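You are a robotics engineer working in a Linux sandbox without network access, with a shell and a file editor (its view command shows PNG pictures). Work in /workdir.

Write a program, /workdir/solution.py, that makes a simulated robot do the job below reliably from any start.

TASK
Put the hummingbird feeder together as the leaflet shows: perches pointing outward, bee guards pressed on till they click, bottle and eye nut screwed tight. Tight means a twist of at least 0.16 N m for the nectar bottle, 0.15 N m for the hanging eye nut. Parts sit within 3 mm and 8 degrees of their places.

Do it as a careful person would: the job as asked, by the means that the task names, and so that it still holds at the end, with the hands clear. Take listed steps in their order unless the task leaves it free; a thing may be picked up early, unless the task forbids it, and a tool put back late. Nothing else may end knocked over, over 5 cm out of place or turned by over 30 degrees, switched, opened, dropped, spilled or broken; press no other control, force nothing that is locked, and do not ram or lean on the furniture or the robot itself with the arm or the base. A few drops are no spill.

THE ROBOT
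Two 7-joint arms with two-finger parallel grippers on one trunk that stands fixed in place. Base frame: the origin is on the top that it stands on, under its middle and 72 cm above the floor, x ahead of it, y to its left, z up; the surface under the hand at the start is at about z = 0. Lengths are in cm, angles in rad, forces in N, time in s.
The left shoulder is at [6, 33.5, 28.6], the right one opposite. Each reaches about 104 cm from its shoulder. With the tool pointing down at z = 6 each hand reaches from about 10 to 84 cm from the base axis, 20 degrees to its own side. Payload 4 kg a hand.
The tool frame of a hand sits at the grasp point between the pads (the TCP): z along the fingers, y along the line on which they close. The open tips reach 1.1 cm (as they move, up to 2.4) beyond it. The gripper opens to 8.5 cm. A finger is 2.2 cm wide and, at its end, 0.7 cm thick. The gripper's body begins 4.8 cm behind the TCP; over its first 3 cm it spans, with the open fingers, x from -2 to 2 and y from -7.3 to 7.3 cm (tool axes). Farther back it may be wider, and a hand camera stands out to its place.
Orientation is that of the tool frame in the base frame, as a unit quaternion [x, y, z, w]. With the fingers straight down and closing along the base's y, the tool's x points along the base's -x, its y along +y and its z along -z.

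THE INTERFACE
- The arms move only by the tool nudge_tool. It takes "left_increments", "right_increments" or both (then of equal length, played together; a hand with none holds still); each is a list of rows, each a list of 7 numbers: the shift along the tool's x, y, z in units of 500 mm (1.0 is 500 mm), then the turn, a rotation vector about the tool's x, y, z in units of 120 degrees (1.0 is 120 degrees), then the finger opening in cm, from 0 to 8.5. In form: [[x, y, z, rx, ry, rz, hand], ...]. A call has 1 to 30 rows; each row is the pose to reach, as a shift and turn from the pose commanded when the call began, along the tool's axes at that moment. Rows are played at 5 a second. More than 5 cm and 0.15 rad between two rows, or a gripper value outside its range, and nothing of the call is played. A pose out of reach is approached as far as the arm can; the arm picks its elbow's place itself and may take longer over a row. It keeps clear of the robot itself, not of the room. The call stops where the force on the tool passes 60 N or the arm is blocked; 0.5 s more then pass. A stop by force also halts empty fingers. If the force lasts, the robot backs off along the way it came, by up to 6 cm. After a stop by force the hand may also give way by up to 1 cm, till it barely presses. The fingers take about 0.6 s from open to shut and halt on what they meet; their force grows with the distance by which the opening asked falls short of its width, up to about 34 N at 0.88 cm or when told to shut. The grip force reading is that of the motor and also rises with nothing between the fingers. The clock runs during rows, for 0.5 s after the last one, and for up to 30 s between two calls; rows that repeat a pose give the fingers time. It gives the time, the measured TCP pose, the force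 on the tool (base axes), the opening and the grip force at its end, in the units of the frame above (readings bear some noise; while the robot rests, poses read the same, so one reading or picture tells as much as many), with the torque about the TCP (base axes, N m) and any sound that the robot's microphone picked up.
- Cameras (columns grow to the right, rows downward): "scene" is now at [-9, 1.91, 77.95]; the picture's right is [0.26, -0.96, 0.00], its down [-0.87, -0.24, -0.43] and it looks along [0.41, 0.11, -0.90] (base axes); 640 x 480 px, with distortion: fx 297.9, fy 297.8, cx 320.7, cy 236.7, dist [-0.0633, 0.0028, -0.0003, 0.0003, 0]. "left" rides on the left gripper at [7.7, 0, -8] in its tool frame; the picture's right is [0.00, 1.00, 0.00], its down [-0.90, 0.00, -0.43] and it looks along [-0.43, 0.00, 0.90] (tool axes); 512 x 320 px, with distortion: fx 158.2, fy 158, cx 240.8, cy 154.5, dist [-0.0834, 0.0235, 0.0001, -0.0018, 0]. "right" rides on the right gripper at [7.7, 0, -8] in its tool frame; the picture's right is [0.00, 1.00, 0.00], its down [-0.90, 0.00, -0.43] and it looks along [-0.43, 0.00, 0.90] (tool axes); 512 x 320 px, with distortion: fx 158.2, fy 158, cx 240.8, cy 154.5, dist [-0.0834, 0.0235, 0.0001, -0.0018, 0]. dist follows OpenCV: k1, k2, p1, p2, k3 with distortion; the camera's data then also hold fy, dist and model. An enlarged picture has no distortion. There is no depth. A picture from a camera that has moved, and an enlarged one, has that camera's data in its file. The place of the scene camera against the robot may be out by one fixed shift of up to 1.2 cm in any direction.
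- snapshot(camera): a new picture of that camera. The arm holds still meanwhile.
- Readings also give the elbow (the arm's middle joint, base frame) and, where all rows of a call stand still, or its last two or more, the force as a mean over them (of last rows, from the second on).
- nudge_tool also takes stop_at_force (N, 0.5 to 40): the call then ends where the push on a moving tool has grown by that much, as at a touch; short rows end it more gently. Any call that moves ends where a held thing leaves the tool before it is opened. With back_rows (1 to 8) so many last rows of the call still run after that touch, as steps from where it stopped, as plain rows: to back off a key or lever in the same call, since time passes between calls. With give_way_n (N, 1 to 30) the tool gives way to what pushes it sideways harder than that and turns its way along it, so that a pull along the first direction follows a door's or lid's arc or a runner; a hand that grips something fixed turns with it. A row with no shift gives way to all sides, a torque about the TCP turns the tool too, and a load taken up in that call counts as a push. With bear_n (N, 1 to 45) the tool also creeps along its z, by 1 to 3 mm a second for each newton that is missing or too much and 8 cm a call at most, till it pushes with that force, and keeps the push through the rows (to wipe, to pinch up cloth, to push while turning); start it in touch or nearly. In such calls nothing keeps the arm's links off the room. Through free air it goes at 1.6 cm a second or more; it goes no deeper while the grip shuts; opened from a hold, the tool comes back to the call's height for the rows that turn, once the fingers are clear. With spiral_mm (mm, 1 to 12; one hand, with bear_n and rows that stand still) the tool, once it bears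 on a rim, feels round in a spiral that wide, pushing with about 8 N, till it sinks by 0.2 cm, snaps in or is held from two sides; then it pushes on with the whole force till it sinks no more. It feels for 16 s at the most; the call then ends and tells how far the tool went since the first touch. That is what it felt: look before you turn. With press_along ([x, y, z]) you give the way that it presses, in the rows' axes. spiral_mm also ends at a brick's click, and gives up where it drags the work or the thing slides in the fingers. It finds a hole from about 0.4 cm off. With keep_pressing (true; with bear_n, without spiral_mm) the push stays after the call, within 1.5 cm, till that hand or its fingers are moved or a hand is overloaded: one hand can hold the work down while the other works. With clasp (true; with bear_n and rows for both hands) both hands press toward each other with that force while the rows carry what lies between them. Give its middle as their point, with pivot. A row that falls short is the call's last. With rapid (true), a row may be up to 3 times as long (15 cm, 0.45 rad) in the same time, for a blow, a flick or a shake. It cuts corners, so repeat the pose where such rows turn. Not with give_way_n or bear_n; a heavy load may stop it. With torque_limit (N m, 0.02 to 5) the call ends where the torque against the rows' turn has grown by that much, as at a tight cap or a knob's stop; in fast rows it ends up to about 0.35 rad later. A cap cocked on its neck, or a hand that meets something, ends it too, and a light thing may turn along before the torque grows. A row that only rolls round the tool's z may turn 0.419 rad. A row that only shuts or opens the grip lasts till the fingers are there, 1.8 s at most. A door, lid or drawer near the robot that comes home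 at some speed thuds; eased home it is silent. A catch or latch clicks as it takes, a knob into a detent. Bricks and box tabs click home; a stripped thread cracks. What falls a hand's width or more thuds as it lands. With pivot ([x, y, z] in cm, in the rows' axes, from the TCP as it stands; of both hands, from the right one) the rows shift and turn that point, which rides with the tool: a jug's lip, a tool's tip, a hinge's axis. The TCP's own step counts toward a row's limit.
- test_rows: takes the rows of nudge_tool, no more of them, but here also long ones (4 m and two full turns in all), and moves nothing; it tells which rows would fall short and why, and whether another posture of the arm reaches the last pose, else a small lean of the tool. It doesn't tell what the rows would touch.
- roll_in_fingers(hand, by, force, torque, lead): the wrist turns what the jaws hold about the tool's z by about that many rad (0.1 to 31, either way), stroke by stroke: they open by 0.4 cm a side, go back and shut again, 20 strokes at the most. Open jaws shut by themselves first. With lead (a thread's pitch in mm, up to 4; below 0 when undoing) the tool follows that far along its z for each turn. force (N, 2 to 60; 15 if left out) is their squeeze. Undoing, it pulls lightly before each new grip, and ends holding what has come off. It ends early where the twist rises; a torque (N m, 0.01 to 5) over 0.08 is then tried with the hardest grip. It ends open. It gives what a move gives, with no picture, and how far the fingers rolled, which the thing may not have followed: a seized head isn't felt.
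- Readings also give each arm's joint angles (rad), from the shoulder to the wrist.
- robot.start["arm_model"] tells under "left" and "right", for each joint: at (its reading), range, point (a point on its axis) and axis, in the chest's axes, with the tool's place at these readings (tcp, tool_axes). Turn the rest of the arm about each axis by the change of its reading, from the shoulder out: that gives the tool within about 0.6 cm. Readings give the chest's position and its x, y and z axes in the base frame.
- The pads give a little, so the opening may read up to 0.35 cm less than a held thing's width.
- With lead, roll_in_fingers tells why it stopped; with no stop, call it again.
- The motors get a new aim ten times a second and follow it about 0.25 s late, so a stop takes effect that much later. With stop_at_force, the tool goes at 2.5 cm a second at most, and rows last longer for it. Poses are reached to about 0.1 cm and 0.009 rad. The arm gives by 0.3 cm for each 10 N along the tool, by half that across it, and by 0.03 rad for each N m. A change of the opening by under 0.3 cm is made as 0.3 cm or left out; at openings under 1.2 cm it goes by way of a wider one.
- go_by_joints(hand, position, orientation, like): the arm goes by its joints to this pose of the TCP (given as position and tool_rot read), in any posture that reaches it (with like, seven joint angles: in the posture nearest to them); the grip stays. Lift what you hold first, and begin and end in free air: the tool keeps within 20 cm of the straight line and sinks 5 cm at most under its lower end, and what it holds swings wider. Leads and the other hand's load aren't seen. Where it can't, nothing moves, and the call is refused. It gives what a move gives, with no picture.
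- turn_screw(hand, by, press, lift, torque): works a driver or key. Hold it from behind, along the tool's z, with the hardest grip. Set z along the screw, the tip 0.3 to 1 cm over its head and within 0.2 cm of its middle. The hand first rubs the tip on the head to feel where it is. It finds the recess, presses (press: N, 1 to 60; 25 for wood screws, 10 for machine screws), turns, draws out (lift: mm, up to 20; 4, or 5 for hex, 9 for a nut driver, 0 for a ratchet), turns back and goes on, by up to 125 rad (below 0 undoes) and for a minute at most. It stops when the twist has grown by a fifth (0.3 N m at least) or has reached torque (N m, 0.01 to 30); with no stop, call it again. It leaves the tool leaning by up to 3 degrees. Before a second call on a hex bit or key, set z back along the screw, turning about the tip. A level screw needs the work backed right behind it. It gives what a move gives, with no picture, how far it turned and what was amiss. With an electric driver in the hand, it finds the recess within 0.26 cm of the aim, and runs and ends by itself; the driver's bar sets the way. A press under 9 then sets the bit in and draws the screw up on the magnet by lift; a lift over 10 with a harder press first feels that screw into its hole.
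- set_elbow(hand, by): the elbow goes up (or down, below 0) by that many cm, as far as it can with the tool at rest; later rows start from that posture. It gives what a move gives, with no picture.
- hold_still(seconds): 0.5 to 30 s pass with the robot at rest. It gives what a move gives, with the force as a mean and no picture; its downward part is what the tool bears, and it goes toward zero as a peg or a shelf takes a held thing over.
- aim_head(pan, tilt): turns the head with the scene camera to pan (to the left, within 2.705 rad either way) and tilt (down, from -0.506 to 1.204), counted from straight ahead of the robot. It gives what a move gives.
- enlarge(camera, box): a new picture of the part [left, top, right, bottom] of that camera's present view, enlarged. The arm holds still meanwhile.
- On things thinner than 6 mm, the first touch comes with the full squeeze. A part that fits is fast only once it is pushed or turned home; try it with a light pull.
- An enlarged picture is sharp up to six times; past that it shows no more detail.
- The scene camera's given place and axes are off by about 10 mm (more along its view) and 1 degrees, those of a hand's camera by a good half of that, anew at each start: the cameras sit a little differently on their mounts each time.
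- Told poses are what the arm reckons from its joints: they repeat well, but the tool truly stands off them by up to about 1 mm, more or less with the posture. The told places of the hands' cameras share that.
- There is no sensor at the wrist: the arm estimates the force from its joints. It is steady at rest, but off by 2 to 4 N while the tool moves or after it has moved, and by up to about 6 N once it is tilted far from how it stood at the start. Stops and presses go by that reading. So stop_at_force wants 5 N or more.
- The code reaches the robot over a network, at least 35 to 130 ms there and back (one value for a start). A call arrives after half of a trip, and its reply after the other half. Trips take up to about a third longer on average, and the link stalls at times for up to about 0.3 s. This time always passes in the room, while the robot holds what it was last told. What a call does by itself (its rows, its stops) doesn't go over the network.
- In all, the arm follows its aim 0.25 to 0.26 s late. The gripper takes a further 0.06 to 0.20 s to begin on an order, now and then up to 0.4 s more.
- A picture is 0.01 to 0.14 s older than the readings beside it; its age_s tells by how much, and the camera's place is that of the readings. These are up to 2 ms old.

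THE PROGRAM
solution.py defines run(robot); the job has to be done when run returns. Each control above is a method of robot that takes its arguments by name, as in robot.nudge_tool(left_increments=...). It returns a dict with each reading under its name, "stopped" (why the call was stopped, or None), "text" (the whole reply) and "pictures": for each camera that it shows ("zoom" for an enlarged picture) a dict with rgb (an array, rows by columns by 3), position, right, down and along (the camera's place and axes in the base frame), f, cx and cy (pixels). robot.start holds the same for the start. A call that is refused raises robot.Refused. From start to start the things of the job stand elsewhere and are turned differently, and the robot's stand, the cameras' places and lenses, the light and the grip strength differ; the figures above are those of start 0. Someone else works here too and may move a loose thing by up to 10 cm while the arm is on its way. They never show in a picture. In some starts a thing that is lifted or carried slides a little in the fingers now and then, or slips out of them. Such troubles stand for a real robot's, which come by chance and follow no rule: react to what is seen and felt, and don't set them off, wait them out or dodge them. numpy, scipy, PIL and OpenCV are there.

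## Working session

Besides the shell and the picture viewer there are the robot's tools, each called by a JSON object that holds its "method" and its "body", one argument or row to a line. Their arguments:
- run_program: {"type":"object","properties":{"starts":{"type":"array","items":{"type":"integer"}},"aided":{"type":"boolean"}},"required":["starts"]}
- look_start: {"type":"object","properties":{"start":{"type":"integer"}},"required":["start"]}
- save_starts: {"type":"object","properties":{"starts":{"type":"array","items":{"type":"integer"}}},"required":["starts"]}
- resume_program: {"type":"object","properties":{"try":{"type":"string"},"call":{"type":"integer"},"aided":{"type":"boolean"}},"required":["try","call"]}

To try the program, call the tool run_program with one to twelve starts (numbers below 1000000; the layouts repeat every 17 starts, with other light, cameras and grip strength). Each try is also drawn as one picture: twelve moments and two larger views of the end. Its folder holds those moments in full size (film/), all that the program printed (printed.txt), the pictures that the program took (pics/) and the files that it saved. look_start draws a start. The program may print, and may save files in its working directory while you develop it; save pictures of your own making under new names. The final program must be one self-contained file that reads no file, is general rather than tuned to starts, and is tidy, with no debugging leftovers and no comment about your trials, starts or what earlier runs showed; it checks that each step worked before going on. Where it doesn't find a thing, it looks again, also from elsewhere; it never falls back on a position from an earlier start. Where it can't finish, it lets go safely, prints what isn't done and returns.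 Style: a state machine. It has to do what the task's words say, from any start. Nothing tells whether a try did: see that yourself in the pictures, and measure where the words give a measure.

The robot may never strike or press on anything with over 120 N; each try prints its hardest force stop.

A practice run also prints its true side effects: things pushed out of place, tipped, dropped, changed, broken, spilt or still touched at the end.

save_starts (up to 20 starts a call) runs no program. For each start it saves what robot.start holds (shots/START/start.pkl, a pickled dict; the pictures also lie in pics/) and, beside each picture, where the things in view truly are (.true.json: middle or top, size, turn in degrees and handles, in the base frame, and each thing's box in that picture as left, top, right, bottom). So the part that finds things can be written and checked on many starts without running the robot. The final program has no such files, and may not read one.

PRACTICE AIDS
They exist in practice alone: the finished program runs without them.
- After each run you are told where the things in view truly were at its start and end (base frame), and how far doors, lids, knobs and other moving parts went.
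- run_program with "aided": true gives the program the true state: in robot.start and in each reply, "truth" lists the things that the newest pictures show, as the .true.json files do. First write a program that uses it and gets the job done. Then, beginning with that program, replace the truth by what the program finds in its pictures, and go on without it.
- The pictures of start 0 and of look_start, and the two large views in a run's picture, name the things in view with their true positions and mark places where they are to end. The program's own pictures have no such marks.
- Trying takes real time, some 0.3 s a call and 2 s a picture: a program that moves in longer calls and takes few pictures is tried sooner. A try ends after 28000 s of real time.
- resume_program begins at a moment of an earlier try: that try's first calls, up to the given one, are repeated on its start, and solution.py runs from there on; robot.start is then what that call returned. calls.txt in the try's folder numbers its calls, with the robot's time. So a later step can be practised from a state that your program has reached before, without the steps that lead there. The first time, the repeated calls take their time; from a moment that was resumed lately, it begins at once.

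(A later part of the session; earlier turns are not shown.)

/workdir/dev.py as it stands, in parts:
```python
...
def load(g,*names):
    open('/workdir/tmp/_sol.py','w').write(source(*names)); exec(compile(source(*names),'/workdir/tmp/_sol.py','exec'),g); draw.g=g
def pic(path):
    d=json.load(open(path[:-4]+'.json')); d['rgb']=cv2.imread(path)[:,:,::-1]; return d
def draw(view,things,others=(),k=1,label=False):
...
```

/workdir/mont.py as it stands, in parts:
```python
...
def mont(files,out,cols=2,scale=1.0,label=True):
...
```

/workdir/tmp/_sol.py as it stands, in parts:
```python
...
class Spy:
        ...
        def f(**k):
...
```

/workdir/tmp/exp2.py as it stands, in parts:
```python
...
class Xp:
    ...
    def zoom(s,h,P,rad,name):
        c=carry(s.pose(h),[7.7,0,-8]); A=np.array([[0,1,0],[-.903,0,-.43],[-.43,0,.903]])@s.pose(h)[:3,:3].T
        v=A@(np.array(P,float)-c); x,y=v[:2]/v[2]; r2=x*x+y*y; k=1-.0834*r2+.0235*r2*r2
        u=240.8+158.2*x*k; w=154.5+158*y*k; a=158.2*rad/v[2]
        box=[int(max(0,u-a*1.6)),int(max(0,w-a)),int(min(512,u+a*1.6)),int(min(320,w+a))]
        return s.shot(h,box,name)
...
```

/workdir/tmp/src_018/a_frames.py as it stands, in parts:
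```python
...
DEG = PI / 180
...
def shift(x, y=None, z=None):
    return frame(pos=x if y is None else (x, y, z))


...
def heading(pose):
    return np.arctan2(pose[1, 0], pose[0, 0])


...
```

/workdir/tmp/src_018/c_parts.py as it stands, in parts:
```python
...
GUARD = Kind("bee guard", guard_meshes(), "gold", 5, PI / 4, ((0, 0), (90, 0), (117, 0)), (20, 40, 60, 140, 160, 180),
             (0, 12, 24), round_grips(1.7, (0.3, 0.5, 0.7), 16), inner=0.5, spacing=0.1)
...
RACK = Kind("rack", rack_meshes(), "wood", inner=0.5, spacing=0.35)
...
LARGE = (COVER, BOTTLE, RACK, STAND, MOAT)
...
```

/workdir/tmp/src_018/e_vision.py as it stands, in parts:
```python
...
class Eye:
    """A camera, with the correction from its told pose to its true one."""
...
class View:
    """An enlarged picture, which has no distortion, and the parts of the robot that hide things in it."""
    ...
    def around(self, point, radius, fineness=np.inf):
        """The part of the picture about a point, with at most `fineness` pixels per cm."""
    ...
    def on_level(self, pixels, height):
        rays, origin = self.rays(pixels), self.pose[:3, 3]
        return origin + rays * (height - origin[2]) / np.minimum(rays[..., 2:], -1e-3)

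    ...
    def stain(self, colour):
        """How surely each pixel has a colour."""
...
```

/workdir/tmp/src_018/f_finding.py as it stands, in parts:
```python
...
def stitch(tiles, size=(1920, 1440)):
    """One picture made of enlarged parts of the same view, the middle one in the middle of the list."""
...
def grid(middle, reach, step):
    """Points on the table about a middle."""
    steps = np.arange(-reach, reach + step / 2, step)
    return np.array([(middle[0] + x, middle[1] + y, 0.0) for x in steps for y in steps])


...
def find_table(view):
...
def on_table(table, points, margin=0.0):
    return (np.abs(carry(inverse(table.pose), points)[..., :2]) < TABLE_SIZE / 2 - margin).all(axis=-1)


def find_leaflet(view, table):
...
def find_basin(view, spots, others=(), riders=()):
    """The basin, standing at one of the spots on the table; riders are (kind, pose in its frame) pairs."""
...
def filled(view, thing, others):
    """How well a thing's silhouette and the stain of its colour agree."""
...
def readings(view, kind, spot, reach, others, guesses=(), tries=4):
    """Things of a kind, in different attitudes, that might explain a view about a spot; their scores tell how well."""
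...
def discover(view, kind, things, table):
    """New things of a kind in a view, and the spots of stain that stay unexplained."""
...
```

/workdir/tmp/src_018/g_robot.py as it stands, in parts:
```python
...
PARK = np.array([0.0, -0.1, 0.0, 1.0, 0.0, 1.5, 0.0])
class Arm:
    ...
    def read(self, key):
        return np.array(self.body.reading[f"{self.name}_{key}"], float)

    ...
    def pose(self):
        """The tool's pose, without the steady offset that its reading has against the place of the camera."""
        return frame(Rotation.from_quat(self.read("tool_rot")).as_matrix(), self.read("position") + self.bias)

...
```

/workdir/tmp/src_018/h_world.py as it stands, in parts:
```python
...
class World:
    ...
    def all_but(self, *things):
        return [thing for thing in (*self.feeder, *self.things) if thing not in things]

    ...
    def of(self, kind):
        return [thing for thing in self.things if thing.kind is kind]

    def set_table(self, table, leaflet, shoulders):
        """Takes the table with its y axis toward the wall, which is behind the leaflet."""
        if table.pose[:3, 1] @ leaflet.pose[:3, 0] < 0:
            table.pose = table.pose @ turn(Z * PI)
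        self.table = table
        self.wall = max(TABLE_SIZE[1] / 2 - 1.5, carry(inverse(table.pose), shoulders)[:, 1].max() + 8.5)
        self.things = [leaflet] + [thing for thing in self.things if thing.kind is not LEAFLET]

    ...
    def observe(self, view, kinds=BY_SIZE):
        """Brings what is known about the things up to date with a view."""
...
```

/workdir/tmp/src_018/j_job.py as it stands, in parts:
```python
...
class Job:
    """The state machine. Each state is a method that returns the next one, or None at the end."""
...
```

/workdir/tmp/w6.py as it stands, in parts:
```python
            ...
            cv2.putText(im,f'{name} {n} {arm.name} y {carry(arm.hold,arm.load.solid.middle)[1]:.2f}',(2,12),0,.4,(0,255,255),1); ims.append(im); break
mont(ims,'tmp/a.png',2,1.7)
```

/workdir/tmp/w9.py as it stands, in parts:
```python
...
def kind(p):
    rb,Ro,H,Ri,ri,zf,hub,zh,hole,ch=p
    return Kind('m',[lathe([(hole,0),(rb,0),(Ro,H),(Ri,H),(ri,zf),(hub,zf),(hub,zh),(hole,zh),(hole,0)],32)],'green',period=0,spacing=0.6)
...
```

```bash
cd /workdir && cat src/e_vision.py | sed -n 1,405p
```

```text
# ---------------------------------------------------------------- pictures and model fitting

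# How far a fit may take a thing from its expected pose: along x, y and z, and about them.
FREE = (3.0, 3.0, 3.0, 1.0, 1.0, 1.0)
LOOSE = (1.0, 1.0, 0.3, 0.3, 0.3, 1.0)
SNUG = (0.3, 0.3, 0.04, 0.03, 0.03, 0.2)
HELD = (0.06, 0.2, 0.08, 0.03, 0.1, 0.03)
FLAT = (1.0, 1.0, 0.02, 0.002, 0.002, 1.0)
SLIDING = (0.2, 0.2, 0.02, 0.001, 0.001, 0.003)
FIXED = (0.005, 0.005, 0.005, 0.02, 0.02, 0.02)


class Thing:
    """A thing of some kind at a pose that is known to within `doubt` cm."""

    def __init__(self, kind, pose, doubt=0.1):
        self.kind, self.solid, self.pose, self.doubt = kind, kind.solid, pose, doubt
        self.score, self.seen, self.failures = 0.0, 0.0, 0
        self.expect(FLAT)

    def expect(self, spread, axes=np.eye(3)):
        """Ties the next fit to the present pose, with a spread along and about the given axes."""
        rot = np.kron(np.eye(2), axes)
        self.belief, self.firmness = self.pose, rot @ np.diag(1 / np.square(spread)) @ rot.T
        return self

    @property
    def middle(self):
        return carry(self.pose, self.solid.middle)

    @property
    def cloud(self):
        return carry(self.pose, self.solid.cloud)

    def distance(self, points, limit):
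        """How far the points are from its surface; beyond their limit, only a lower bound."""
        local = carry(inverse(self.pose), points)
        distance = norm(local - np.clip(local, self.solid.low, self.solid.high))
        near, most = distance < limit, np.max(limit)
        distance[near] = np.minimum(self.kind.tree.query(local[near], distance_upper_bound=most)[0], most)
        return distance


def displace(things, motion):
    for thing in things:
        thing.pose = motion @ thing.pose


class Eye:
    """A camera, with the correction from its told pose to its true one."""

    def __init__(self, offset=0.7, twist=0.012):
        self.fix = np.eye(4)
        self.spread = np.repeat([offset, twist], 3)
        self.firmness = np.diag(1 / self.spread ** 2)


def told_pose(picture):
    axes = np.column_stack([picture[key] for key in ("right", "down", "along")])
    return frame(Rotation.from_matrix(axes).as_matrix(), picture["position"])


def ramp(value, start, end):
    return np.clip((value - start) / (end - start), 0, 1)


def hues(rgb):
    """Redness, yellowness and lightness, all on a logarithmic scale."""
    red, green, blue = np.moveaxis(np.log(rgb + 8), -1, 0)
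    return red - green, green - blue, (red + green + blue) / 3


class View:
    """An enlarged picture, which has no distortion, and the parts of the robot that hide things in it."""

    def __init__(self, picture, eye, screens=(), balls=None):
        self.eye, self.told, self.screens = eye, told_pose(picture), list(screens)
        self.focal, self.centre = picture["f"], np.array([picture["cx"], picture["cy"]])
        self.rgb = cv2.GaussianBlur(np.asarray(picture["rgb"], np.float32), (0, 0), 0.8)
        self.size, self.made, self.focus = np.array(self.rgb.shape[1::-1]), {}, (np.zeros(3), np.inf)
        red, yellow, light = hues(self.rgb[::4, ::4])
        grey = (np.abs(red) < 0.2) & (np.abs(yellow - 0.08) < 0.25) & (light > 3.9)
        self.cast = (np.median(red[grey]), np.median(yellow[grey])) if grey.sum() > 300 else (0.0, 0.1)
        self.depth = np.full(self.rgb.shape[:2], np.inf, np.float32)
        if balls is not None:
            local = self.local(balls[:, :3])
            for k in np.argsort(-local[:, 2]):
                if local[k, 2] > balls[k, 3] + 1:
                    ring = cross(unit(local[k]), [(np.cos(a), np.sin(a), 0) for a in np.arange(12) * PI / 6])
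                    corners = np.clip(self.pixels(local[k] + unit(ring) * balls[k, 3]), -9999, 9999)
                    cv2.fillConvexPoly(self.depth, corners.astype(np.int32), float(local[k, 2]))

    def around(self, point, radius, fineness=np.inf):
        """The part of the picture about a point, with at most `fineness` pixels per cm."""
        scale, middle = self.scale(point), self.project(point)
        low = np.clip(middle - 1.3 * radius * scale, 0, self.size - 24).astype(int)
        high = np.clip(middle + 1.3 * radius * scale, low + 24, self.size).astype(int)
        ratio = min(1.0, max(fineness / scale, 16 / (high - low).min()))
        part, window = copy.copy(self), np.s_[low[1]:high[1], low[0]:high[0]]
        part.rgb = cv2.resize(self.rgb[window], None, fx=ratio, fy=ratio, interpolation=cv2.INTER_AREA)
        part.size, part.made = np.array(part.rgb.shape[1::-1]), {}
        part.depth = cv2.resize(self.depth[window], tuple(part.size), interpolation=cv2.INTER_NEAREST)
        part.focal, part.centre = self.focal * ratio, (self.centre - low + 0.5) * ratio - 0.5
        return part

    def focused(self, point, radius):
        """The same view, in which only the edges within a radius of a point count."""
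        part = self.around(point, radius + 1, 45)
        part.focus = point, radius
        return part

    @property
    def pose(self):
        return self.told @ self.eye.fix

    def local(self, points):
        return carry(inverse(self.pose), points)

    def pixels(self, local):
        return local[..., :2] / np.maximum(local[..., 2:], 1e-3) * self.focal + self.centre

    def project(self, points):
        return self.pixels(self.local(points))

    def scale(self, point):
        """Pixels per cm at a point."""
        return self.focal / max(self.local(point)[2], 1.0)

    def rays(self, pixels):
        flat = (np.asarray(pixels, float) - self.centre) / self.focal
        return np.concatenate([flat, np.ones_like(flat[..., :1])], -1) @ self.pose[:3, :3].T

    def on_level(self, pixels, height):
        rays, origin = self.rays(pixels), self.pose[:3, 3]
        return origin + rays * (height - origin[2]) / np.minimum(rays[..., 2:], -1e-3)

    def shows(self, pixels, margin=2):
        return ((pixels > margin) & (pixels < self.size - 1 - margin)).all(axis=-1)

    def open_to(self, points):
        """Which points lie in the picture, with no arm in front of them."""
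        local = self.local(points)
        pixels = self.pixels(local)
        cells = np.clip(pixels, 0, self.size - 1).astype(int)
        return (self.shows(pixels, 3) & (local[..., 2] > 2) & (norm(points - self.focus[0]) < self.focus[1])
                & (local[..., 2] < self.depth[cells[..., 1], cells[..., 0]]))

    def slopes(self, shrink=1):
        """The relative slopes of three tones along the columns and the rows of the shrunk picture."""
        if shrink not in self.made:
            tone = self.rgb @ np.float32([[0.3, 0.5, 0.2], [0.9, -0.9, 0.0], [0.3, 0.3, -0.6]]).T
            if shrink > 1:
                tone = cv2.GaussianBlur(tone, (0, 0), 0.45 * shrink)[::shrink, ::shrink]
            light = cv2.GaussianBlur(tone[..., 0], (0, 0), max(8 / shrink, 3))[..., None] + 20
            self.made[shrink] = [cv2.Sobel(tone, cv2.CV_32F, dx, 1 - dx, scale=1 / 8) / light for dx in (1, 0)]
        return self.made[shrink]

    def field(self, shrink):
        """Edge directions (as doubled angles) times their distinctness, in the shrunk picture."""
        if ("field", shrink) not in self.made:
            gx, gy = self.slopes(shrink)
            doubled = np.dstack([(gx * gx - gy * gy).sum(axis=2), (2 * gx * gy).sum(axis=2)])
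            self.made["field", shrink] = doubled / (norm(doubled)[..., None] + np.float32(0.035 ** 2))
        return self.made["field", shrink]

    def stain(self, colour):
        """How surely each pixel has a colour."""
        if colour not in self.made:
            red, yellow, light = hues(self.rgb)
            red, yellow = red - self.cast[0], yellow - self.cast[1]
            scale = self.scale(self.on_level(self.size / 2, 0))
            pad = np.ones((int(np.clip(0.9 * scale, 3, 60)),) * 2, np.uint8)
            if colour == "red":
                stain = ramp(red, 0.07, 0.18) * ramp(yellow - 0.2 * red, 0.15, 0.05)
            elif colour == "green":
                stain = ramp(red, -0.1, -0.3) * ramp(yellow, 0.0, 0.12)
                on_red = cv2.dilate(self.stain("red") * ramp(red, 0.5, 0.7), pad, iterations=2)
                stain = np.maximum(stain, on_red * cv2.dilate(stain, pad, iterations=3) * ramp(yellow, 0.12, 0.25))
            elif colour == "gold":
                stain = ramp(yellow - red, 0.15, 0.4) * ramp(yellow, 0.35, 0.55) * ramp(red, -0.12, -0.02)
                pale = (cv2.dilate(stain, pad) * ramp(yellow - red, 0.08, 0.2) * ramp(red, -0.12, -0.02)
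                        * ramp(light, 4.7, 4.9))
                glare = cv2.morphologyEx(stain, cv2.MORPH_CLOSE, pad) * ramp(light, 5.3, 5.4)
                stain = np.max([stain, pale, glare], axis=0)
            elif colour == "wood":
                stain = ramp(yellow, 0.1, 0.2) * ramp(red, 0.0, 0.06) * ramp(yellow - 0.3 * red, 0.0, 0.1)
            else:
                size = int(np.clip(2.4 * scale, 5, 250))
                lift = cv2.morphologyEx(light, cv2.MORPH_TOPHAT, np.ones((size, size), np.uint8))
                stain = ramp(lift, 0.1, 0.22) * ramp(np.hypot(red, yellow), 0.3, 0.2)
            self.made[colour] = (stain * ramp(light, 2.7, 3.0)).astype(np.float32)
        return self.made[colour]

    def silhouette(self, solids, rim=0):
        """The pixels that the (solid, pose) pairs cover, widened by `rim` pixels."""
        mask = np.zeros(self.size[::-1], np.uint8)
        for solid, pose in solids:
            local = self.local(carry(pose, solid.points))
            faces = solid.faces[solid.facing(carry(inverse(pose), self.pose[:3, 3]))]
            corners = np.clip(self.pixels(local), -2e4, 2e4)[faces[(local[faces, 2] > 0.5).all(axis=1)]]
            near = ((corners.max(axis=1) > 0) & (corners.min(axis=1) < self.size)).all(axis=1)
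            for triangle in np.rint(corners[near] * 16).astype(np.int32):
                cv2.fillConvexPoly(mask, triangle, 1, shift=4)
        return cv2.dilate(mask, np.ones((2 * int(rim) + 1,) * 2, np.uint8)) > 0


def sample(image, pixels):
    """The image's values at pixels given as an (n, m, 2) array."""
    return cv2.remap(image, pixels.astype(np.float32), None, cv2.INTER_LINEAR, borderMode=cv2.BORDER_REPLICATE)


def shapes(things):
    return [(thing.solid, thing.pose) for thing in things]


def hidden(camera, local, solids, slack=0.04):
    """Which points, given in the frame of a camera's pose, lie behind any of the (solid, pose) pairs."""
    result = np.zeros(len(local), bool)
    for solid, pose in solids:
        pose = inverse(camera) @ pose
        middle = carry(pose, solid.middle)
        near = np.flatnonzero(~result & (norm(cross(unit(local), middle)) < solid.radius))
        if not len(near):
            continue
        corners = carry(pose, solid.points)[solid.faces[solid.facing(inverse(pose)[:3, 3])]]
        spans = cross(np.roll(corners, -1, axis=1), np.roll(corners, -2, axis=1))
        volume = np.sum(spans[:, 0] * corners[:, 0], axis=1)
        spans = (spans[np.abs(volume) > 1e-7] / volume[np.abs(volume) > 1e-7, None, None]).astype(np.float32)
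        points = (local[near] * (1 - slack / norm(local[near]))[:, None]).astype(np.float32).T
        a, b, c = (spans[:, k] @ points for k in range(3))
        result[near] = ((np.minimum(np.minimum(a, b), c) >= 0) & (a + b + c > 1)).any(axis=0)
    return result


class Outline:
    """Points along the edges of a thing that show in a view."""

    def __init__(self, view, thing, others=(), most=500):
        self.view, self.thing, solid, inner = view, thing, thing.solid, thing.kind.inner
        eye = carry(inverse(thing.pose), view.pose[:3, 3])
        front = solid.facing(eye)[solid.sides]
        turning = front[:, 0] != front[:, 1]
        chosen = np.flatnonzero(turning | (solid.sharp & front.any(axis=1) & (inner > 0)))
        start, end = solid.points[solid.edges[chosen]].transpose(1, 0, 2)
        lengths = norm(cross(end - start, unit(start - eye)))
        total = np.cumsum(lengths)
        step = max(2.5 / view.scale(thing.middle), min(total[-1], 80 * view.focus[1]) / (2 * most))
        marks = np.arange(step / 2, total[-1], step)
        which = np.searchsorted(total, marks)
        self.tangents = (end - start)[which]
        self.points = end[which] - self.tangents * ((total[which] - marks) / lengths[which])[:, None]
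        local, _, normals = self.locate()
        keep = ~hidden(view.pose, local, [(solid, thing.pose)])
        whole = keep.sum()
        keep &= view.open_to(carry(thing.pose, self.points))
        keep[keep] = ~hidden(view.pose, local[keep], [*shapes(others), *view.screens])
        self.share = keep.sum() / max(whole, 1)
        local, normals = local[keep], np.pad(normals[keep], ((0, 0), (0, 1)))
        aside = normals * 2 * local[:, 2:] / view.focal
        self.rim = np.zeros(len(local))
        for sign in (1, -1):
            self.rim += sign * ~hidden(view.pose, 50 * (local + sign * aside), [(solid, thing.pose)])
        self.points, self.tangents = self.points[keep], self.tangents[keep]
        self.weight = np.where(self.rim != 0, 1.0, inner)

    def locate(self):
        """The points in the camera's frame and in the picture, and the edges' normals there."""
        pose = inverse(self.view.pose) @ self.thing.pose
        local = carry(pose, self.points)
        normals = unit(cross(local, self.tangents @ pose[:3, :3].T)[:, :2])
        return local, self.view.pixels(local), normals

    def seek(self, reach):
        """For each point the offset along its normal to the likeliest edge, and how distinct that is."""
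        _, pixels, normals = self.locate()
        span = int(np.ceil(2 * reach)) + 1
        steps = np.arange(-span, span + 1)
        probe = pixels[:, None] + steps[:, None] * normals[:, None]
        gx, gy = (sample(slope, probe) for slope in self.view.slopes())
        nx, ny = normals[:, 0, None, None], normals[:, 1, None, None]
        across = norm(gx * nx + gy * ny)
        strength = np.maximum(across - 1.2 * norm(gx * ny - gy * nx), 0)[:, 1:-1]
        before, here, after = across[:, :-2], across[:, 1:-1], across[:, 2:]
        peak = (here >= before) & (here > after)
        merit = peak * strength / (strength + 0.04) * np.exp(-0.5 * (steps[1:-1] / reach) ** 2)
        best = np.arange(len(pixels)), merit.argmax(axis=1)
        bend = np.minimum(before - 2 * here + after, -1e-6)[best]
        offset = steps[1:-1][best[1]] + np.clip(0.5 * (before - after)[best] / bend, -0.5, 0.5)
        distinct = (peak * strength)[best] ** 2
        self.marks = pixels + offset[:, None] * normals
        self.trust = distinct / (distinct + 0.012 ** 2)
        return offset

    def match(self):
        """The weighted share of the points that have an edge on them."""
        if not self.weight.sum():
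            return 0.0
        tolerance = max(1.1, 0.035 * self.view.scale(self.thing.middle))
        close = np.exp(-0.5 * (self.seek(tolerance) / tolerance) ** 2)
        return float(np.average(self.trust * close, weights=self.weight))

    def best_shift(self, reach):
        """Slides the outline by up to `reach` pixels: the best agreement and its shift."""
        if self.weight.sum() < 5:
            return 0.0, np.zeros(2)
        _, pixels, normals = self.locate()
        shrink = int(np.clip(np.ptp(pixels, axis=0).max() / 70, 1, 4))
        span = int(np.ceil(reach / shrink))
        field = np.pad(self.view.field(shrink), ((span, span + 1), (span, span + 1), (0, 0)))
        cells = np.rint(pixels / shrink).astype(int)
        low, high = cells.min(axis=0), cells.max(axis=0) + 1
        stamp = np.zeros((*(high - low)[::-1], 2), np.float32)
        doubled = np.column_stack([normals[:, 0] ** 2 - normals[:, 1] ** 2, 2 * normals[:, 0] * normals[:, 1]])
        np.add.at(stamp, tuple((cells - low).T[::-1]), doubled * self.weight[:, None] / self.weight.sum())
        agreement = cv2.matchTemplate(field[low[1]:high[1] + 2 * span, low[0]:high[0] + 2 * span], stamp, cv2.TM_CCORR)
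        _, top, _, where = cv2.minMaxLoc(agreement)
        return top, (np.array(where) - span) * float(shrink)


def slide(view, thing, reach, others=(), level=True):
    """Moves a thing by up to `reach` cm to where its edges agree best with the picture."""
    middle = thing.middle
    agreement, moved = Outline(view, thing, others, 350).best_shift(reach * view.scale(middle))
    pixel = view.project(middle) + moved
    across = view.pose[:3, 3] + view.rays(pixel) * view.local(middle)[2]
    thing.pose = shift((view.on_level(pixel, middle[2]) if level else across) - middle) @ thing.pose
    return agreement


def fit(things, views, reaches=(5, 3, 1.5, 1.2), others=(), eyes=(), riders=()):
    """Fits the things' poses, and the given cameras' corrections, to the edges in the views.

    Riders move as one with the first thing; others only hide edges.
    """
    slots = {id(item): slice(6 * k, 6 * k + 6) for k, item in enumerate([*things, *eyes])}
    for reach in reaches:
        outlines = [Outline(view, thing, [other for other in (*others, *things, *riders) if other is not thing])
                    for view in views for thing in (*things, *riders)]
        outlines = [outline for outline in outlines if outline.weight.sum() > 5]
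        for step in range(4):
            square, pull = np.zeros((6 * len(slots),) * 2), np.zeros(6 * len(slots))
            for item in (*things, *eyes):
                if item in eyes:
                    error = np.r_[item.fix[:3, 3], rotvec(item.fix[:3, :3])]
                else:
                    error = np.r_[item.middle - carry(item.belief, item.solid.middle),
                                  rotvec(item.pose[:3, :3] @ item.belief[:3, :3].T)]
                square[slots[id(item)], slots[id(item)]] = item.firmness
                pull[slots[id(item)]] = -item.firmness @ error
            for outline in outlines:
                view, thing = outline.view, things[0] if outline.thing in riders else outline.thing
                if step % 2 == 0:
                    outline.seek(reach)
                local, pixels, normals = outline.locate()
                miss = np.sum((outline.marks - pixels) * normals, axis=1)
                weight = outline.weight * outline.trust / (1 + (miss / (0.7 * reach)) ** 2) ** 2
                weight *= min(1.0, 80 / outline.weight.sum()) / 0.6 ** 2
                slope = np.column_stack([normals, -np.sum(normals * local[:, :2], axis=1) / local[:, 2]])
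                slope *= view.focal / local[:, 2:]
                world = slope @ view.pose[:3, :3].T
                lever = carry(outline.thing.pose, outline.points) - thing.middle
                jac = np.zeros((len(miss), len(pull)))
                jac[:, slots[id(thing)]] = np.hstack([world, cross(lever, world)])
                if view.eye in eyes:
                    jac[:, slots[id(view.eye)]] = -np.hstack([slope, cross(local, slope)])
                square += jac.T @ (jac * weight[:, None])
                pull += jac.T @ (miss * weight)
            change = np.linalg.solve(square, pull).reshape(-1, 2, 3)
            for thing, (move, twist) in zip(things, change):
                displace([thing, *riders] if thing is things[0] else [thing],
                         shift(move) @ turn_about(twist, thing.middle))
            for eye, (move, twist) in zip(eyes, change[len(things):]):
                eye.fix = eye.fix @ shift(move) @ turn(twist)
    for thing in (*things, *riders):
        own = [outline for outline in outlines if outline.thing is thing]
        thing.seen = max((outline.share for outline in own), default=0.0)
        thing.score = min((outline.match() for outline in own if outline.share > 0.4 * thing.seen), default=0.0)


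def align_eye(eye, views, poses, solid):
    """Sets a camera's correction so that a solid's poses, found view by view, become one on the table."""
    marks = solid.middle + solid.radius * np.array([X, -X, Y, -Y]) * 0.7
    local = [view.local(carry(pose, marks)) for view, pose in zip(views, poses)]

    def unpack(values):
        return shift(values[:3]) @ turn(values[3:6]), shift(*values[6:8], 0) @ turn(Z * values[8])

    def misses(values):
        fix, pose = unpack(values)
        errors = [carry(view.told @ fix, seen) - carry(pose, marks) for view, seen in zip(views, local)]
        return np.r_[np.ravel(errors) / 0.1, values[:6] / eye.spread]

    guess = np.r_[np.zeros(6), poses[0][:2, 3], heading(poses[0])]
    eye.fix, pose = unpack(least_squares(misses, guess, loss="soft_l1", f_scale=2.0).x)
    return pose


def aim_eye(view, pixels, points):
    """Sets a view's camera correction so that known points appear at their pixels."""
    def misses(values):
        view.eye.fix = shift(values[:3]) @ turn(values[3:])
        return np.r_[np.ravel(view.project(points) - pixels) / 1.5, values / view.eye.spread]

    misses(least_squares(misses, np.zeros(6), loss="cauchy", f_scale=3.0, x_scale=view.eye.spread).x)
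```

```bash
cd /workdir && cat > tmp/t20013.py <<'E'
exec(open('off.py').read())
fs=sorted(glob.glob('runs/019_start20013/pics/*zoom.png'),key=lambda f:int(f.split('/')[-1].split('_')[0]))
def V(k,eye=None):
    v=View(pic(fs[k]),eye or Eye(),[(GUARD.solid,shift(0,0,-500))]); return v
spot=np.array([54.1,11.8,0.8])
ims=[]
for a,b in ((129,130),(143,144),(148,149),(162,163)):
    first,second=V(a),V(b)
    for v in (first,second):
        mid=v.on_level(v.size/2,0.8)
        st=v.stain('gold'); yy,xx=np.nonzero(st>0.5); 
        c=v.on_level(np.array([np.median(xx),np.median(yy)]),0.8)
        th=list(readings(v,GUARD,c,0.5,[],[],5))
        print(a,b,c,v.cast,[(round(t.score,2),round(t.pose[2,2],2),round(filled(v,t,[]),2)) for t in th])
        best=max(th,key=lambda t:t.score)
        ims.append(draw(v.around(c,2),[best],k=1.5)); ims.append(cv2.resize((v.around(c,2).stain('gold')*255).astype(np.uint8),None,fx=1.5,fy=1.5)[...,None].repeat(3,2))
mont(ims,'tmp/a.png',4)
E
OMP_NUM_THREADS=1 python tmp/t20013.py; sed -n 1,204p src/g_robot.py | grep -n "def photograph" -A22
```

```text
129 130 [54.16 12.29  0.8 ] (np.float32(0.058153152), np.float32(0.14477444)) [(0.73, np.float64(1.0), np.float64(0.74)), (np.float64(0.43), np.float64(-0.47), np.float64(0.69)), (np.float64(0.61), np.float64(-0.7), np.float64(0.7)), (0.71, np.float64(1.0), np.float64(0.78)), (np.float64(0.42), np.float64(-0.92), np.float64(0.62))]
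129 130 [54.44 11.21  0.8 ] (np.float32(0.05787325), np.float32(0.14775372)) [(0.73, np.float64(1.0), np.float64(0.78)), (0.4, np.float64(-0.47), np.float64(0.8)), (0.43, np.float64(0.02), np.float64(0.71)), (0.41, np.float64(-0.43), np.float64(0.72)), (0.41, np.float64(0.01), np.float64(0.76))]
143 144 [54.2  12.34  0.8 ] (np.float32(0.048855305), np.float32(0.1391344)) [(0.76, np.float64(1.0), np.float64(0.74)), (np.float64(0.39), np.float64(-0.44), np.float64(0.66)), (0.77, np.float64(1.0), np.float64(0.74)), (np.float64(0.56), np.float64(-0.69), np.float64(0.68)), (np.float64(0.3), np.float64(-0.46), np.float64(0.63))]
143 144 [53.75 11.15  0.8 ] (np.float32(0.048586845), np.float32(0.1374569)) [(0.79, np.float64(1.0), np.float64(0.73)), (np.float64(0.37), np.float64(-0.46), np.float64(0.65)), (0.79, np.float64(1.0), np.float64(0.74)), (np.float64(0.4), np.float64(-0.87), np.float64(0.62)), (np.float64(0.59), np.float64(-0.7), np.float64(0.68))]
148 149 [54.18 11.    0.8 ] (np.float32(0.04994583), np.float32(0.14611197)) [(0.77, np.float64(1.0), np.float64(0.87)), (0.42, np.float64(-0.46), np.float64(0.81)), (0.35, np.float64(-0.47), np.float64(0.77)), (0.31, np.float64(-0.97), np.float64(0.86)), (0.39, np.float64(-0.47), np.float64(0.79))]
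148 149 [53.5 11.8  0.8] (np.float32(0.049432278), np.float32(0.14171028)) [(0.8, np.float64(1.0), np.float64(0.76)), (np.float64(0.39), np.float64(-0.49), np.float64(0.69)), (np.float64(0.46), np.float64(0.94), np.float64(0.64)), (0.62, np.float64(-0.67), np.float64(0.71)), (np.float64(0.39), np.float64(-0.47), np.float64(0.66))]
162 163 [53.51 12.11  0.8 ] (np.float32(0.05819416), np.float32(0.1505251)) [(0.72, np.float64(1.0), np.float64(0.88)), (0.4, np.float64(-0.02), np.float64(0.77)), (0.48, np.float64(-1.0), np.float64(0.75)), (0.42, np.float64(0.01), np.float64(0.8)), (0.37, np.float64(-0.46), np.float64(0.75))]
162 163 [54.81 11.6   0.8 ] (np.float32(0.05677533), np.float32(0.14223528)) [(0.69, np.float64(1.0), np.float64(0.74)), (np.float64(0.38), np.float64(-0.48), np.float64(0.63)), (0.69, np.float64(1.0), np.float64(0.74)), (np.float64(0.38), np.float64(-0.94), np.float64(0.58)), (np.float64(0.52), np.float64(-0.78), np.float64(0.66))]
161:    def photograph(self, point, radius):
162-        """An enlarged view of the things within a radius of a point."""
163-        local = carry(inverse(self.pose @ self.mount @ self.eye.fix), point)
164-        pixel = cv2.projectPoints(local[None], np.zeros(3), np.zeros(3), self.lens, self.distortion)[0].ravel()
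165-        half = np.clip(self.lens[0, 0] * radius / max(local[2], 1) / self.size[1], 1 / 12, 0.5) * self.size
166-        corner = np.clip(pixel - half, 0, self.size - 2 * half)
167-        picture = self.body.enlarge(self.name, np.r_[corner, corner + 2 * half])
168-        tool = told_pose(picture) @ inverse(self.mount)
169-        if self.load:
170-            self.load.pose = tool @ self.hold
171-        return View(picture, self.eye, [(solid, tool) for solid in hand_screens(self.width)],
172-                    np.vstack([self.body.trunk, self.other.balls(self.other.q)]))
173-
174-
175-class Body:
176-    """The link to the robot, with its latest readings."""
177-
178-    def __init__(self, robot):
179-        self.robot, self.reading, self.eye = robot, dict(robot.start), Eye(1.3, 0.017)
180-        self.pan, self.clicks = robot.start["head pan, tilt"][0], 0
181-        self.arms = [Arm(name, self, robot.start) for name in HANDS]
182-        self.trunk = np.vstack([MAST, *(arm.column for arm in self.arms)])
183-
```

```bash
cd /workdir && sed -n 183,204p src/g_robot.py; grep -n "RACK\|LARGE\|DECKS\|BY_SIZE" src/c_parts.py; cat > tmp/t20013b.py <<'E'
exec(open('off.py').read())
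fs=sorted(glob.glob('runs/019_start20013/pics/*zoom.png'),key=lambda f:int(f.split('/')[-1].split('_')[0]))
for k in range(9,32):
    d=json.load(open(fs[k][:-4]+'.json')); p=np.array(d['position']); a=np.array(d['along']); print(k,fs[k][-12:],p.round(),(p-a*p[2]/a[2])[:2].round(),round(d['f']))
mont([fs[k] for k in range(19,28)],'tmp/a.png',3,0.75)
E
OMP_NUM_THREADS=1 python tmp/t20013b.py
```

```text
    def call(self, control, **arguments):
        try:
            reply = getattr(self.robot, control)(**arguments)
        except self.robot.Refused as refusal:
            raise Trouble(f"{control} was refused: {refusal}") from None
        self.reading.update(reply)
        self.clicks += any(sound in str(reply.get("heard")) for sound in ("snap", "click"))
        return reply

    def rest(self):
        self.call("hold_still", seconds=0.5)

    def enlarge(self, camera, box):
        return self.call("enlarge", camera=camera, box=[int(round(edge)) for edge in box])["pictures"]["zoom"]

    def overview(self, aside=0.0):
        """The scene camera's whole view, put together from enlarged parts."""
        self.call("aim_head", pan=float(self.pan + aside), tilt=1.15)
        tiles = [self.enlarge("scene", (left, top, left + 224, top + 168))
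                 for top in (0, 156, 312) for left in (0, 208, 416)]
        return View(stitch(tiles), self.eye, balls=np.vstack([self.trunk, *(arm.balls(arm.q) for arm in self.arms)]))
185:RACK = Kind("rack", rack_meshes(), "wood", inner=0.5, spacing=0.35)
196:DECKS = {COVER: 0.35, RACK: 1.1, STAND: 1.1}
197:LARGE = (COVER, BOTTLE, RACK, STAND, MOAT)
198:BY_SIZE = (*LARGE, FLOWER, PERCH, NUT, GUARD)
9 017_zoom.png [44. -6. 24.] [62. -6.] 278
10 021_zoom.png [ 61. -10.  24.] [46. -1.] 278
11 025_zoom.png [57.  1. 24.] [ 49. -14.] 277
12 029_zoom.png [ 46. -20.  20.] [60.  5.] 277
13 033_zoom.png [ 46. -20.  20.] [60.  5.] 388
14 039_zoom.png [44. -6. 24.] [62. -6.] 276
15 043_zoom.png [60. -1. 24.] [ 46. -10.] 277
16 047_zoom.png [ 59. -13.  24.] [50.  2.] 277
17 051_zoom.png [46.  8. 20.] [ 61. -17.] 278
18 055_zoom.png [46.  8. 20.] [ 61. -17.] 351
19 059_zoom.png [78. -3. 23.] [81. -5.] 298
20 061_zoom.png [26. 13. 24.] [18. -2.] 301
21 064_zoom.png [36. 19. 23.] [19. 19.] 299
22 068_zoom.png [78. -2. 23.] [81. -4.] 292
23 071_zoom.png [76.  4. 23.] [79.  2.] 331
24 072_zoom.png [76.  4. 23.] [79.  2.] 730
25 078_zoom.png [79. -9. 23.] [81. -6.] 593
26 083_zoom.png [83. -2. 18.] [85.  1.] 670
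27 092_zoom.png [35. 12. 20.] [35. 19.] 467
28 103_zoom.png [ 72. -15.  19.] [96. -1.] 291
29 108_zoom.png [86. -7. 18.] [87. -7.] 294
30 117_zoom.png [47. -7. 22.] [49. -6.] 210
31 118_zoom.png [47. -7. 22.] [49. -6.] 262
```

View /workdir/tmp/a.png

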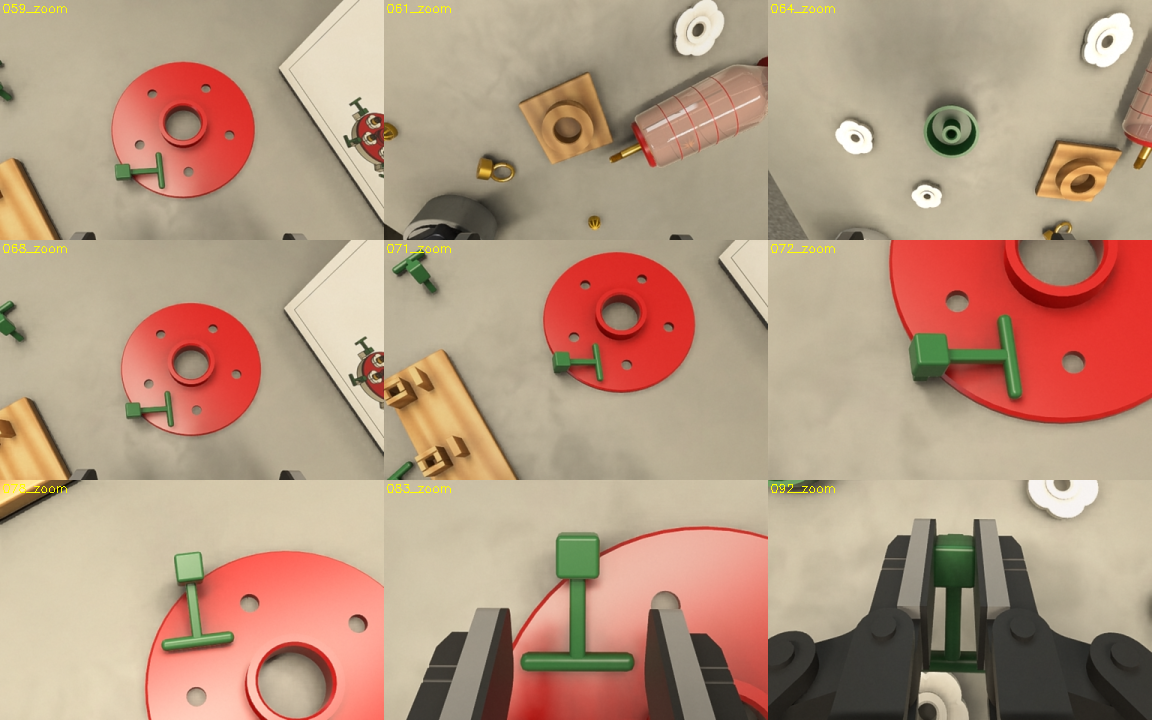

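```bash
cd /workdir && grep -n "def rack_meshes" -A14 src/c_parts.py; cat > tmp/t20013c.py <<'E'
exec(open('off.py').read())
fs=sorted(glob.glob('runs/019_start20013/pics/*zoom.png'),key=lambda f:int(f.split('/')[-1].split('_')[0]))
start=pickle.load(open('shots/4/start.pkl','rb'))
class R: pass
r=R(); r.start=start
job=Job(r); body=job.body; world=job.world
balls=np.vstack([body.trunk,*(a.balls(PARK) for a in body.arms)])
view=View(stitch([pic(f) for f in fs[:9]]),body.eye,balls=balls)
table=find_table(view); leaflet=find_leaflet(view,table)
spots = grid(table.middle, 76, 0.7)
basin = find_basin(view, spots[on_table(table, spots, 6)], [leaflet])
world.feeder=[basin]; world.set_table(table,leaflet,[a.chain.shoulder for a in body.arms])
_rec=recognise
def recognise(v,kind,spot,*a,**k):
    t=_rec(v,kind,spot,*a,**k)
    if kind is RACK: print('  rack try at',spot,t and (t.middle,round(heading(t.pose)/DEG),t.score,t.seen))
    return t
world.observe(view,LARGE)
for t in world.all_but(): print(t.kind.name,t.middle,heading(t.pose)/DEG,t.score)
print(world.hints)
cv2.imwrite('tmp/a.png',draw(view.around(np.array([65,5,0.]),35),world.all_but(),k=2,label=True))
pickle.dump(0,open('tmp/x.pkl','wb'))
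for k in (22,23,28,30,128,141):
    v=View(pic(fs[k]),Eye(),[(GUARD.solid,shift(0,0,-500))]); print(k)
    discover(v,RACK,world.all_but(*world.of(RACK)),table)
E
OMP_NUM_THREADS=1 python tmp/t20013c.py
```

```text
154:def rack_meshes():
155-    posts = [block((-0.88, 0.88), (0.82, 2.58), (0.5, 2.6)), block((-0.8, 0.8), (-0.75, -0.25), (0.5, 2.95))]
156-    return [block((-15.45, 15.45), (-2.93, 2.93), (0, 1.1))] + [
157-        placed(shift(6.6 * k, 0, 0), post) for k in range(-2, 3) for post in posts]
158-
159-
160-TUBE_CIRCLE, SOCKET_CIRCLE, FIFTH = 4.7, 8.15, 2 * PI / 5
161-STUD = disc(0.365, 13.25, 16.42, 16)
162-TUMBLED = np.arange(20, 180, 20)
163-
164-BASIN = Kind("basin", basin_meshes(), "white", period=FIFTH)
165-COVER = Kind("cover", cover_meshes(), "red", period=FIFTH, leans=(10, 20), grips=round_grips(4.6, (0.8, 1.2), 20))
166-COVER.paints.append(("white", Solid(disc(1.9, 0, 1.4),
167-                                    *repeated(5, placed(shift(TUBE_CIRCLE, 0, 0), disc(0.4, 0, 2.1, 8))))))
168-FLOWER = Kind("flower", flower_meshes(), "white", 5, FIFTH, ((0, 0), (180, 0)), TUMBLED, (0, 30, 50, 62),
  rack try at [21.19  4.44  0.8 ] None
  rack try at [75.37 10.54  0.8 ] None
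basin [53.38 -6.15  2.04] 10.945292995728362 0.6093210324981828
leaflet [ 66.22 -28.69  13.04] -90.64558098781345 0.7045776949163511
cover [85.65 -7.7   0.64] 13.192665540847077 0.6265954149100116
bottle [31.77  0.05  2.75] 0.08696053206513901 0.5354853066745701
stand [21.48  4.88  1.3 ] 82.73526229688738 0.752411816157891
ant moat [26.75 18.8   1.11] 0.0 0.8081013987232895
[(<__main__.Kind object at 0x7fc443173d90>, array([33.42, -0.07,  0.8 ])), (<__main__.Kind object at 0x7fc442dc6e50>, array([21.19,  4.44,  0.8 ])), (<__main__.Kind object at 0x7fc442dc6e50>, array([75.37, 10.54,  0.8 ])), (<__main__.Kind object at 0x7fc442dc6f50>, array([75.37, 10.54,  0.8 ])), (<__main__.Kind object at 0x7fc442dc6f50>, array([64.34, 10.48,  0.8 ])), (<__main__.Kind object at 0x7fc442dc6f50>, array([85.18, 10.82,  0.8 ])), (<__main__.Kind object at 0x7fc4429dc160>, array([84.16, -2.06,  0.8 ])), (<__main__.Kind object at 0x7fc4429dc160>, array([49.43, 20.1 ,  0.8 ])), (<__main__.Kind object at 0x7fc4429dc160>, array([83.22, 19.31,  0.8 ]))]
22
  rack try at [85.64 14.84  0.8 ] None
23
  rack try at [80.25 12.75  0.8 ] (array([76.51, 11.87,  1.47]), -178, 0.0, np.float64(0.40898058252427183))
28
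  rack try at [77.15 13.12  0.8 ] (array([75.21, 11.43,  1.48]), -179, 0.0, np.float64(0.4429882044560944))
30
  rack try at [55.6  13.38  0.8 ] None
128
  rack try at [67.08 11.09  0.8 ] (array([75.54, 11.6 ,  1.48]), 2, 0.0, np.float64(0.41566265060240964))
141
  rack try at [79.11 11.39  0.8 ] (array([77.27, 10.48,  1.54]), 2, 0.647432451997902, np.float64(0.5655080213903744))
```

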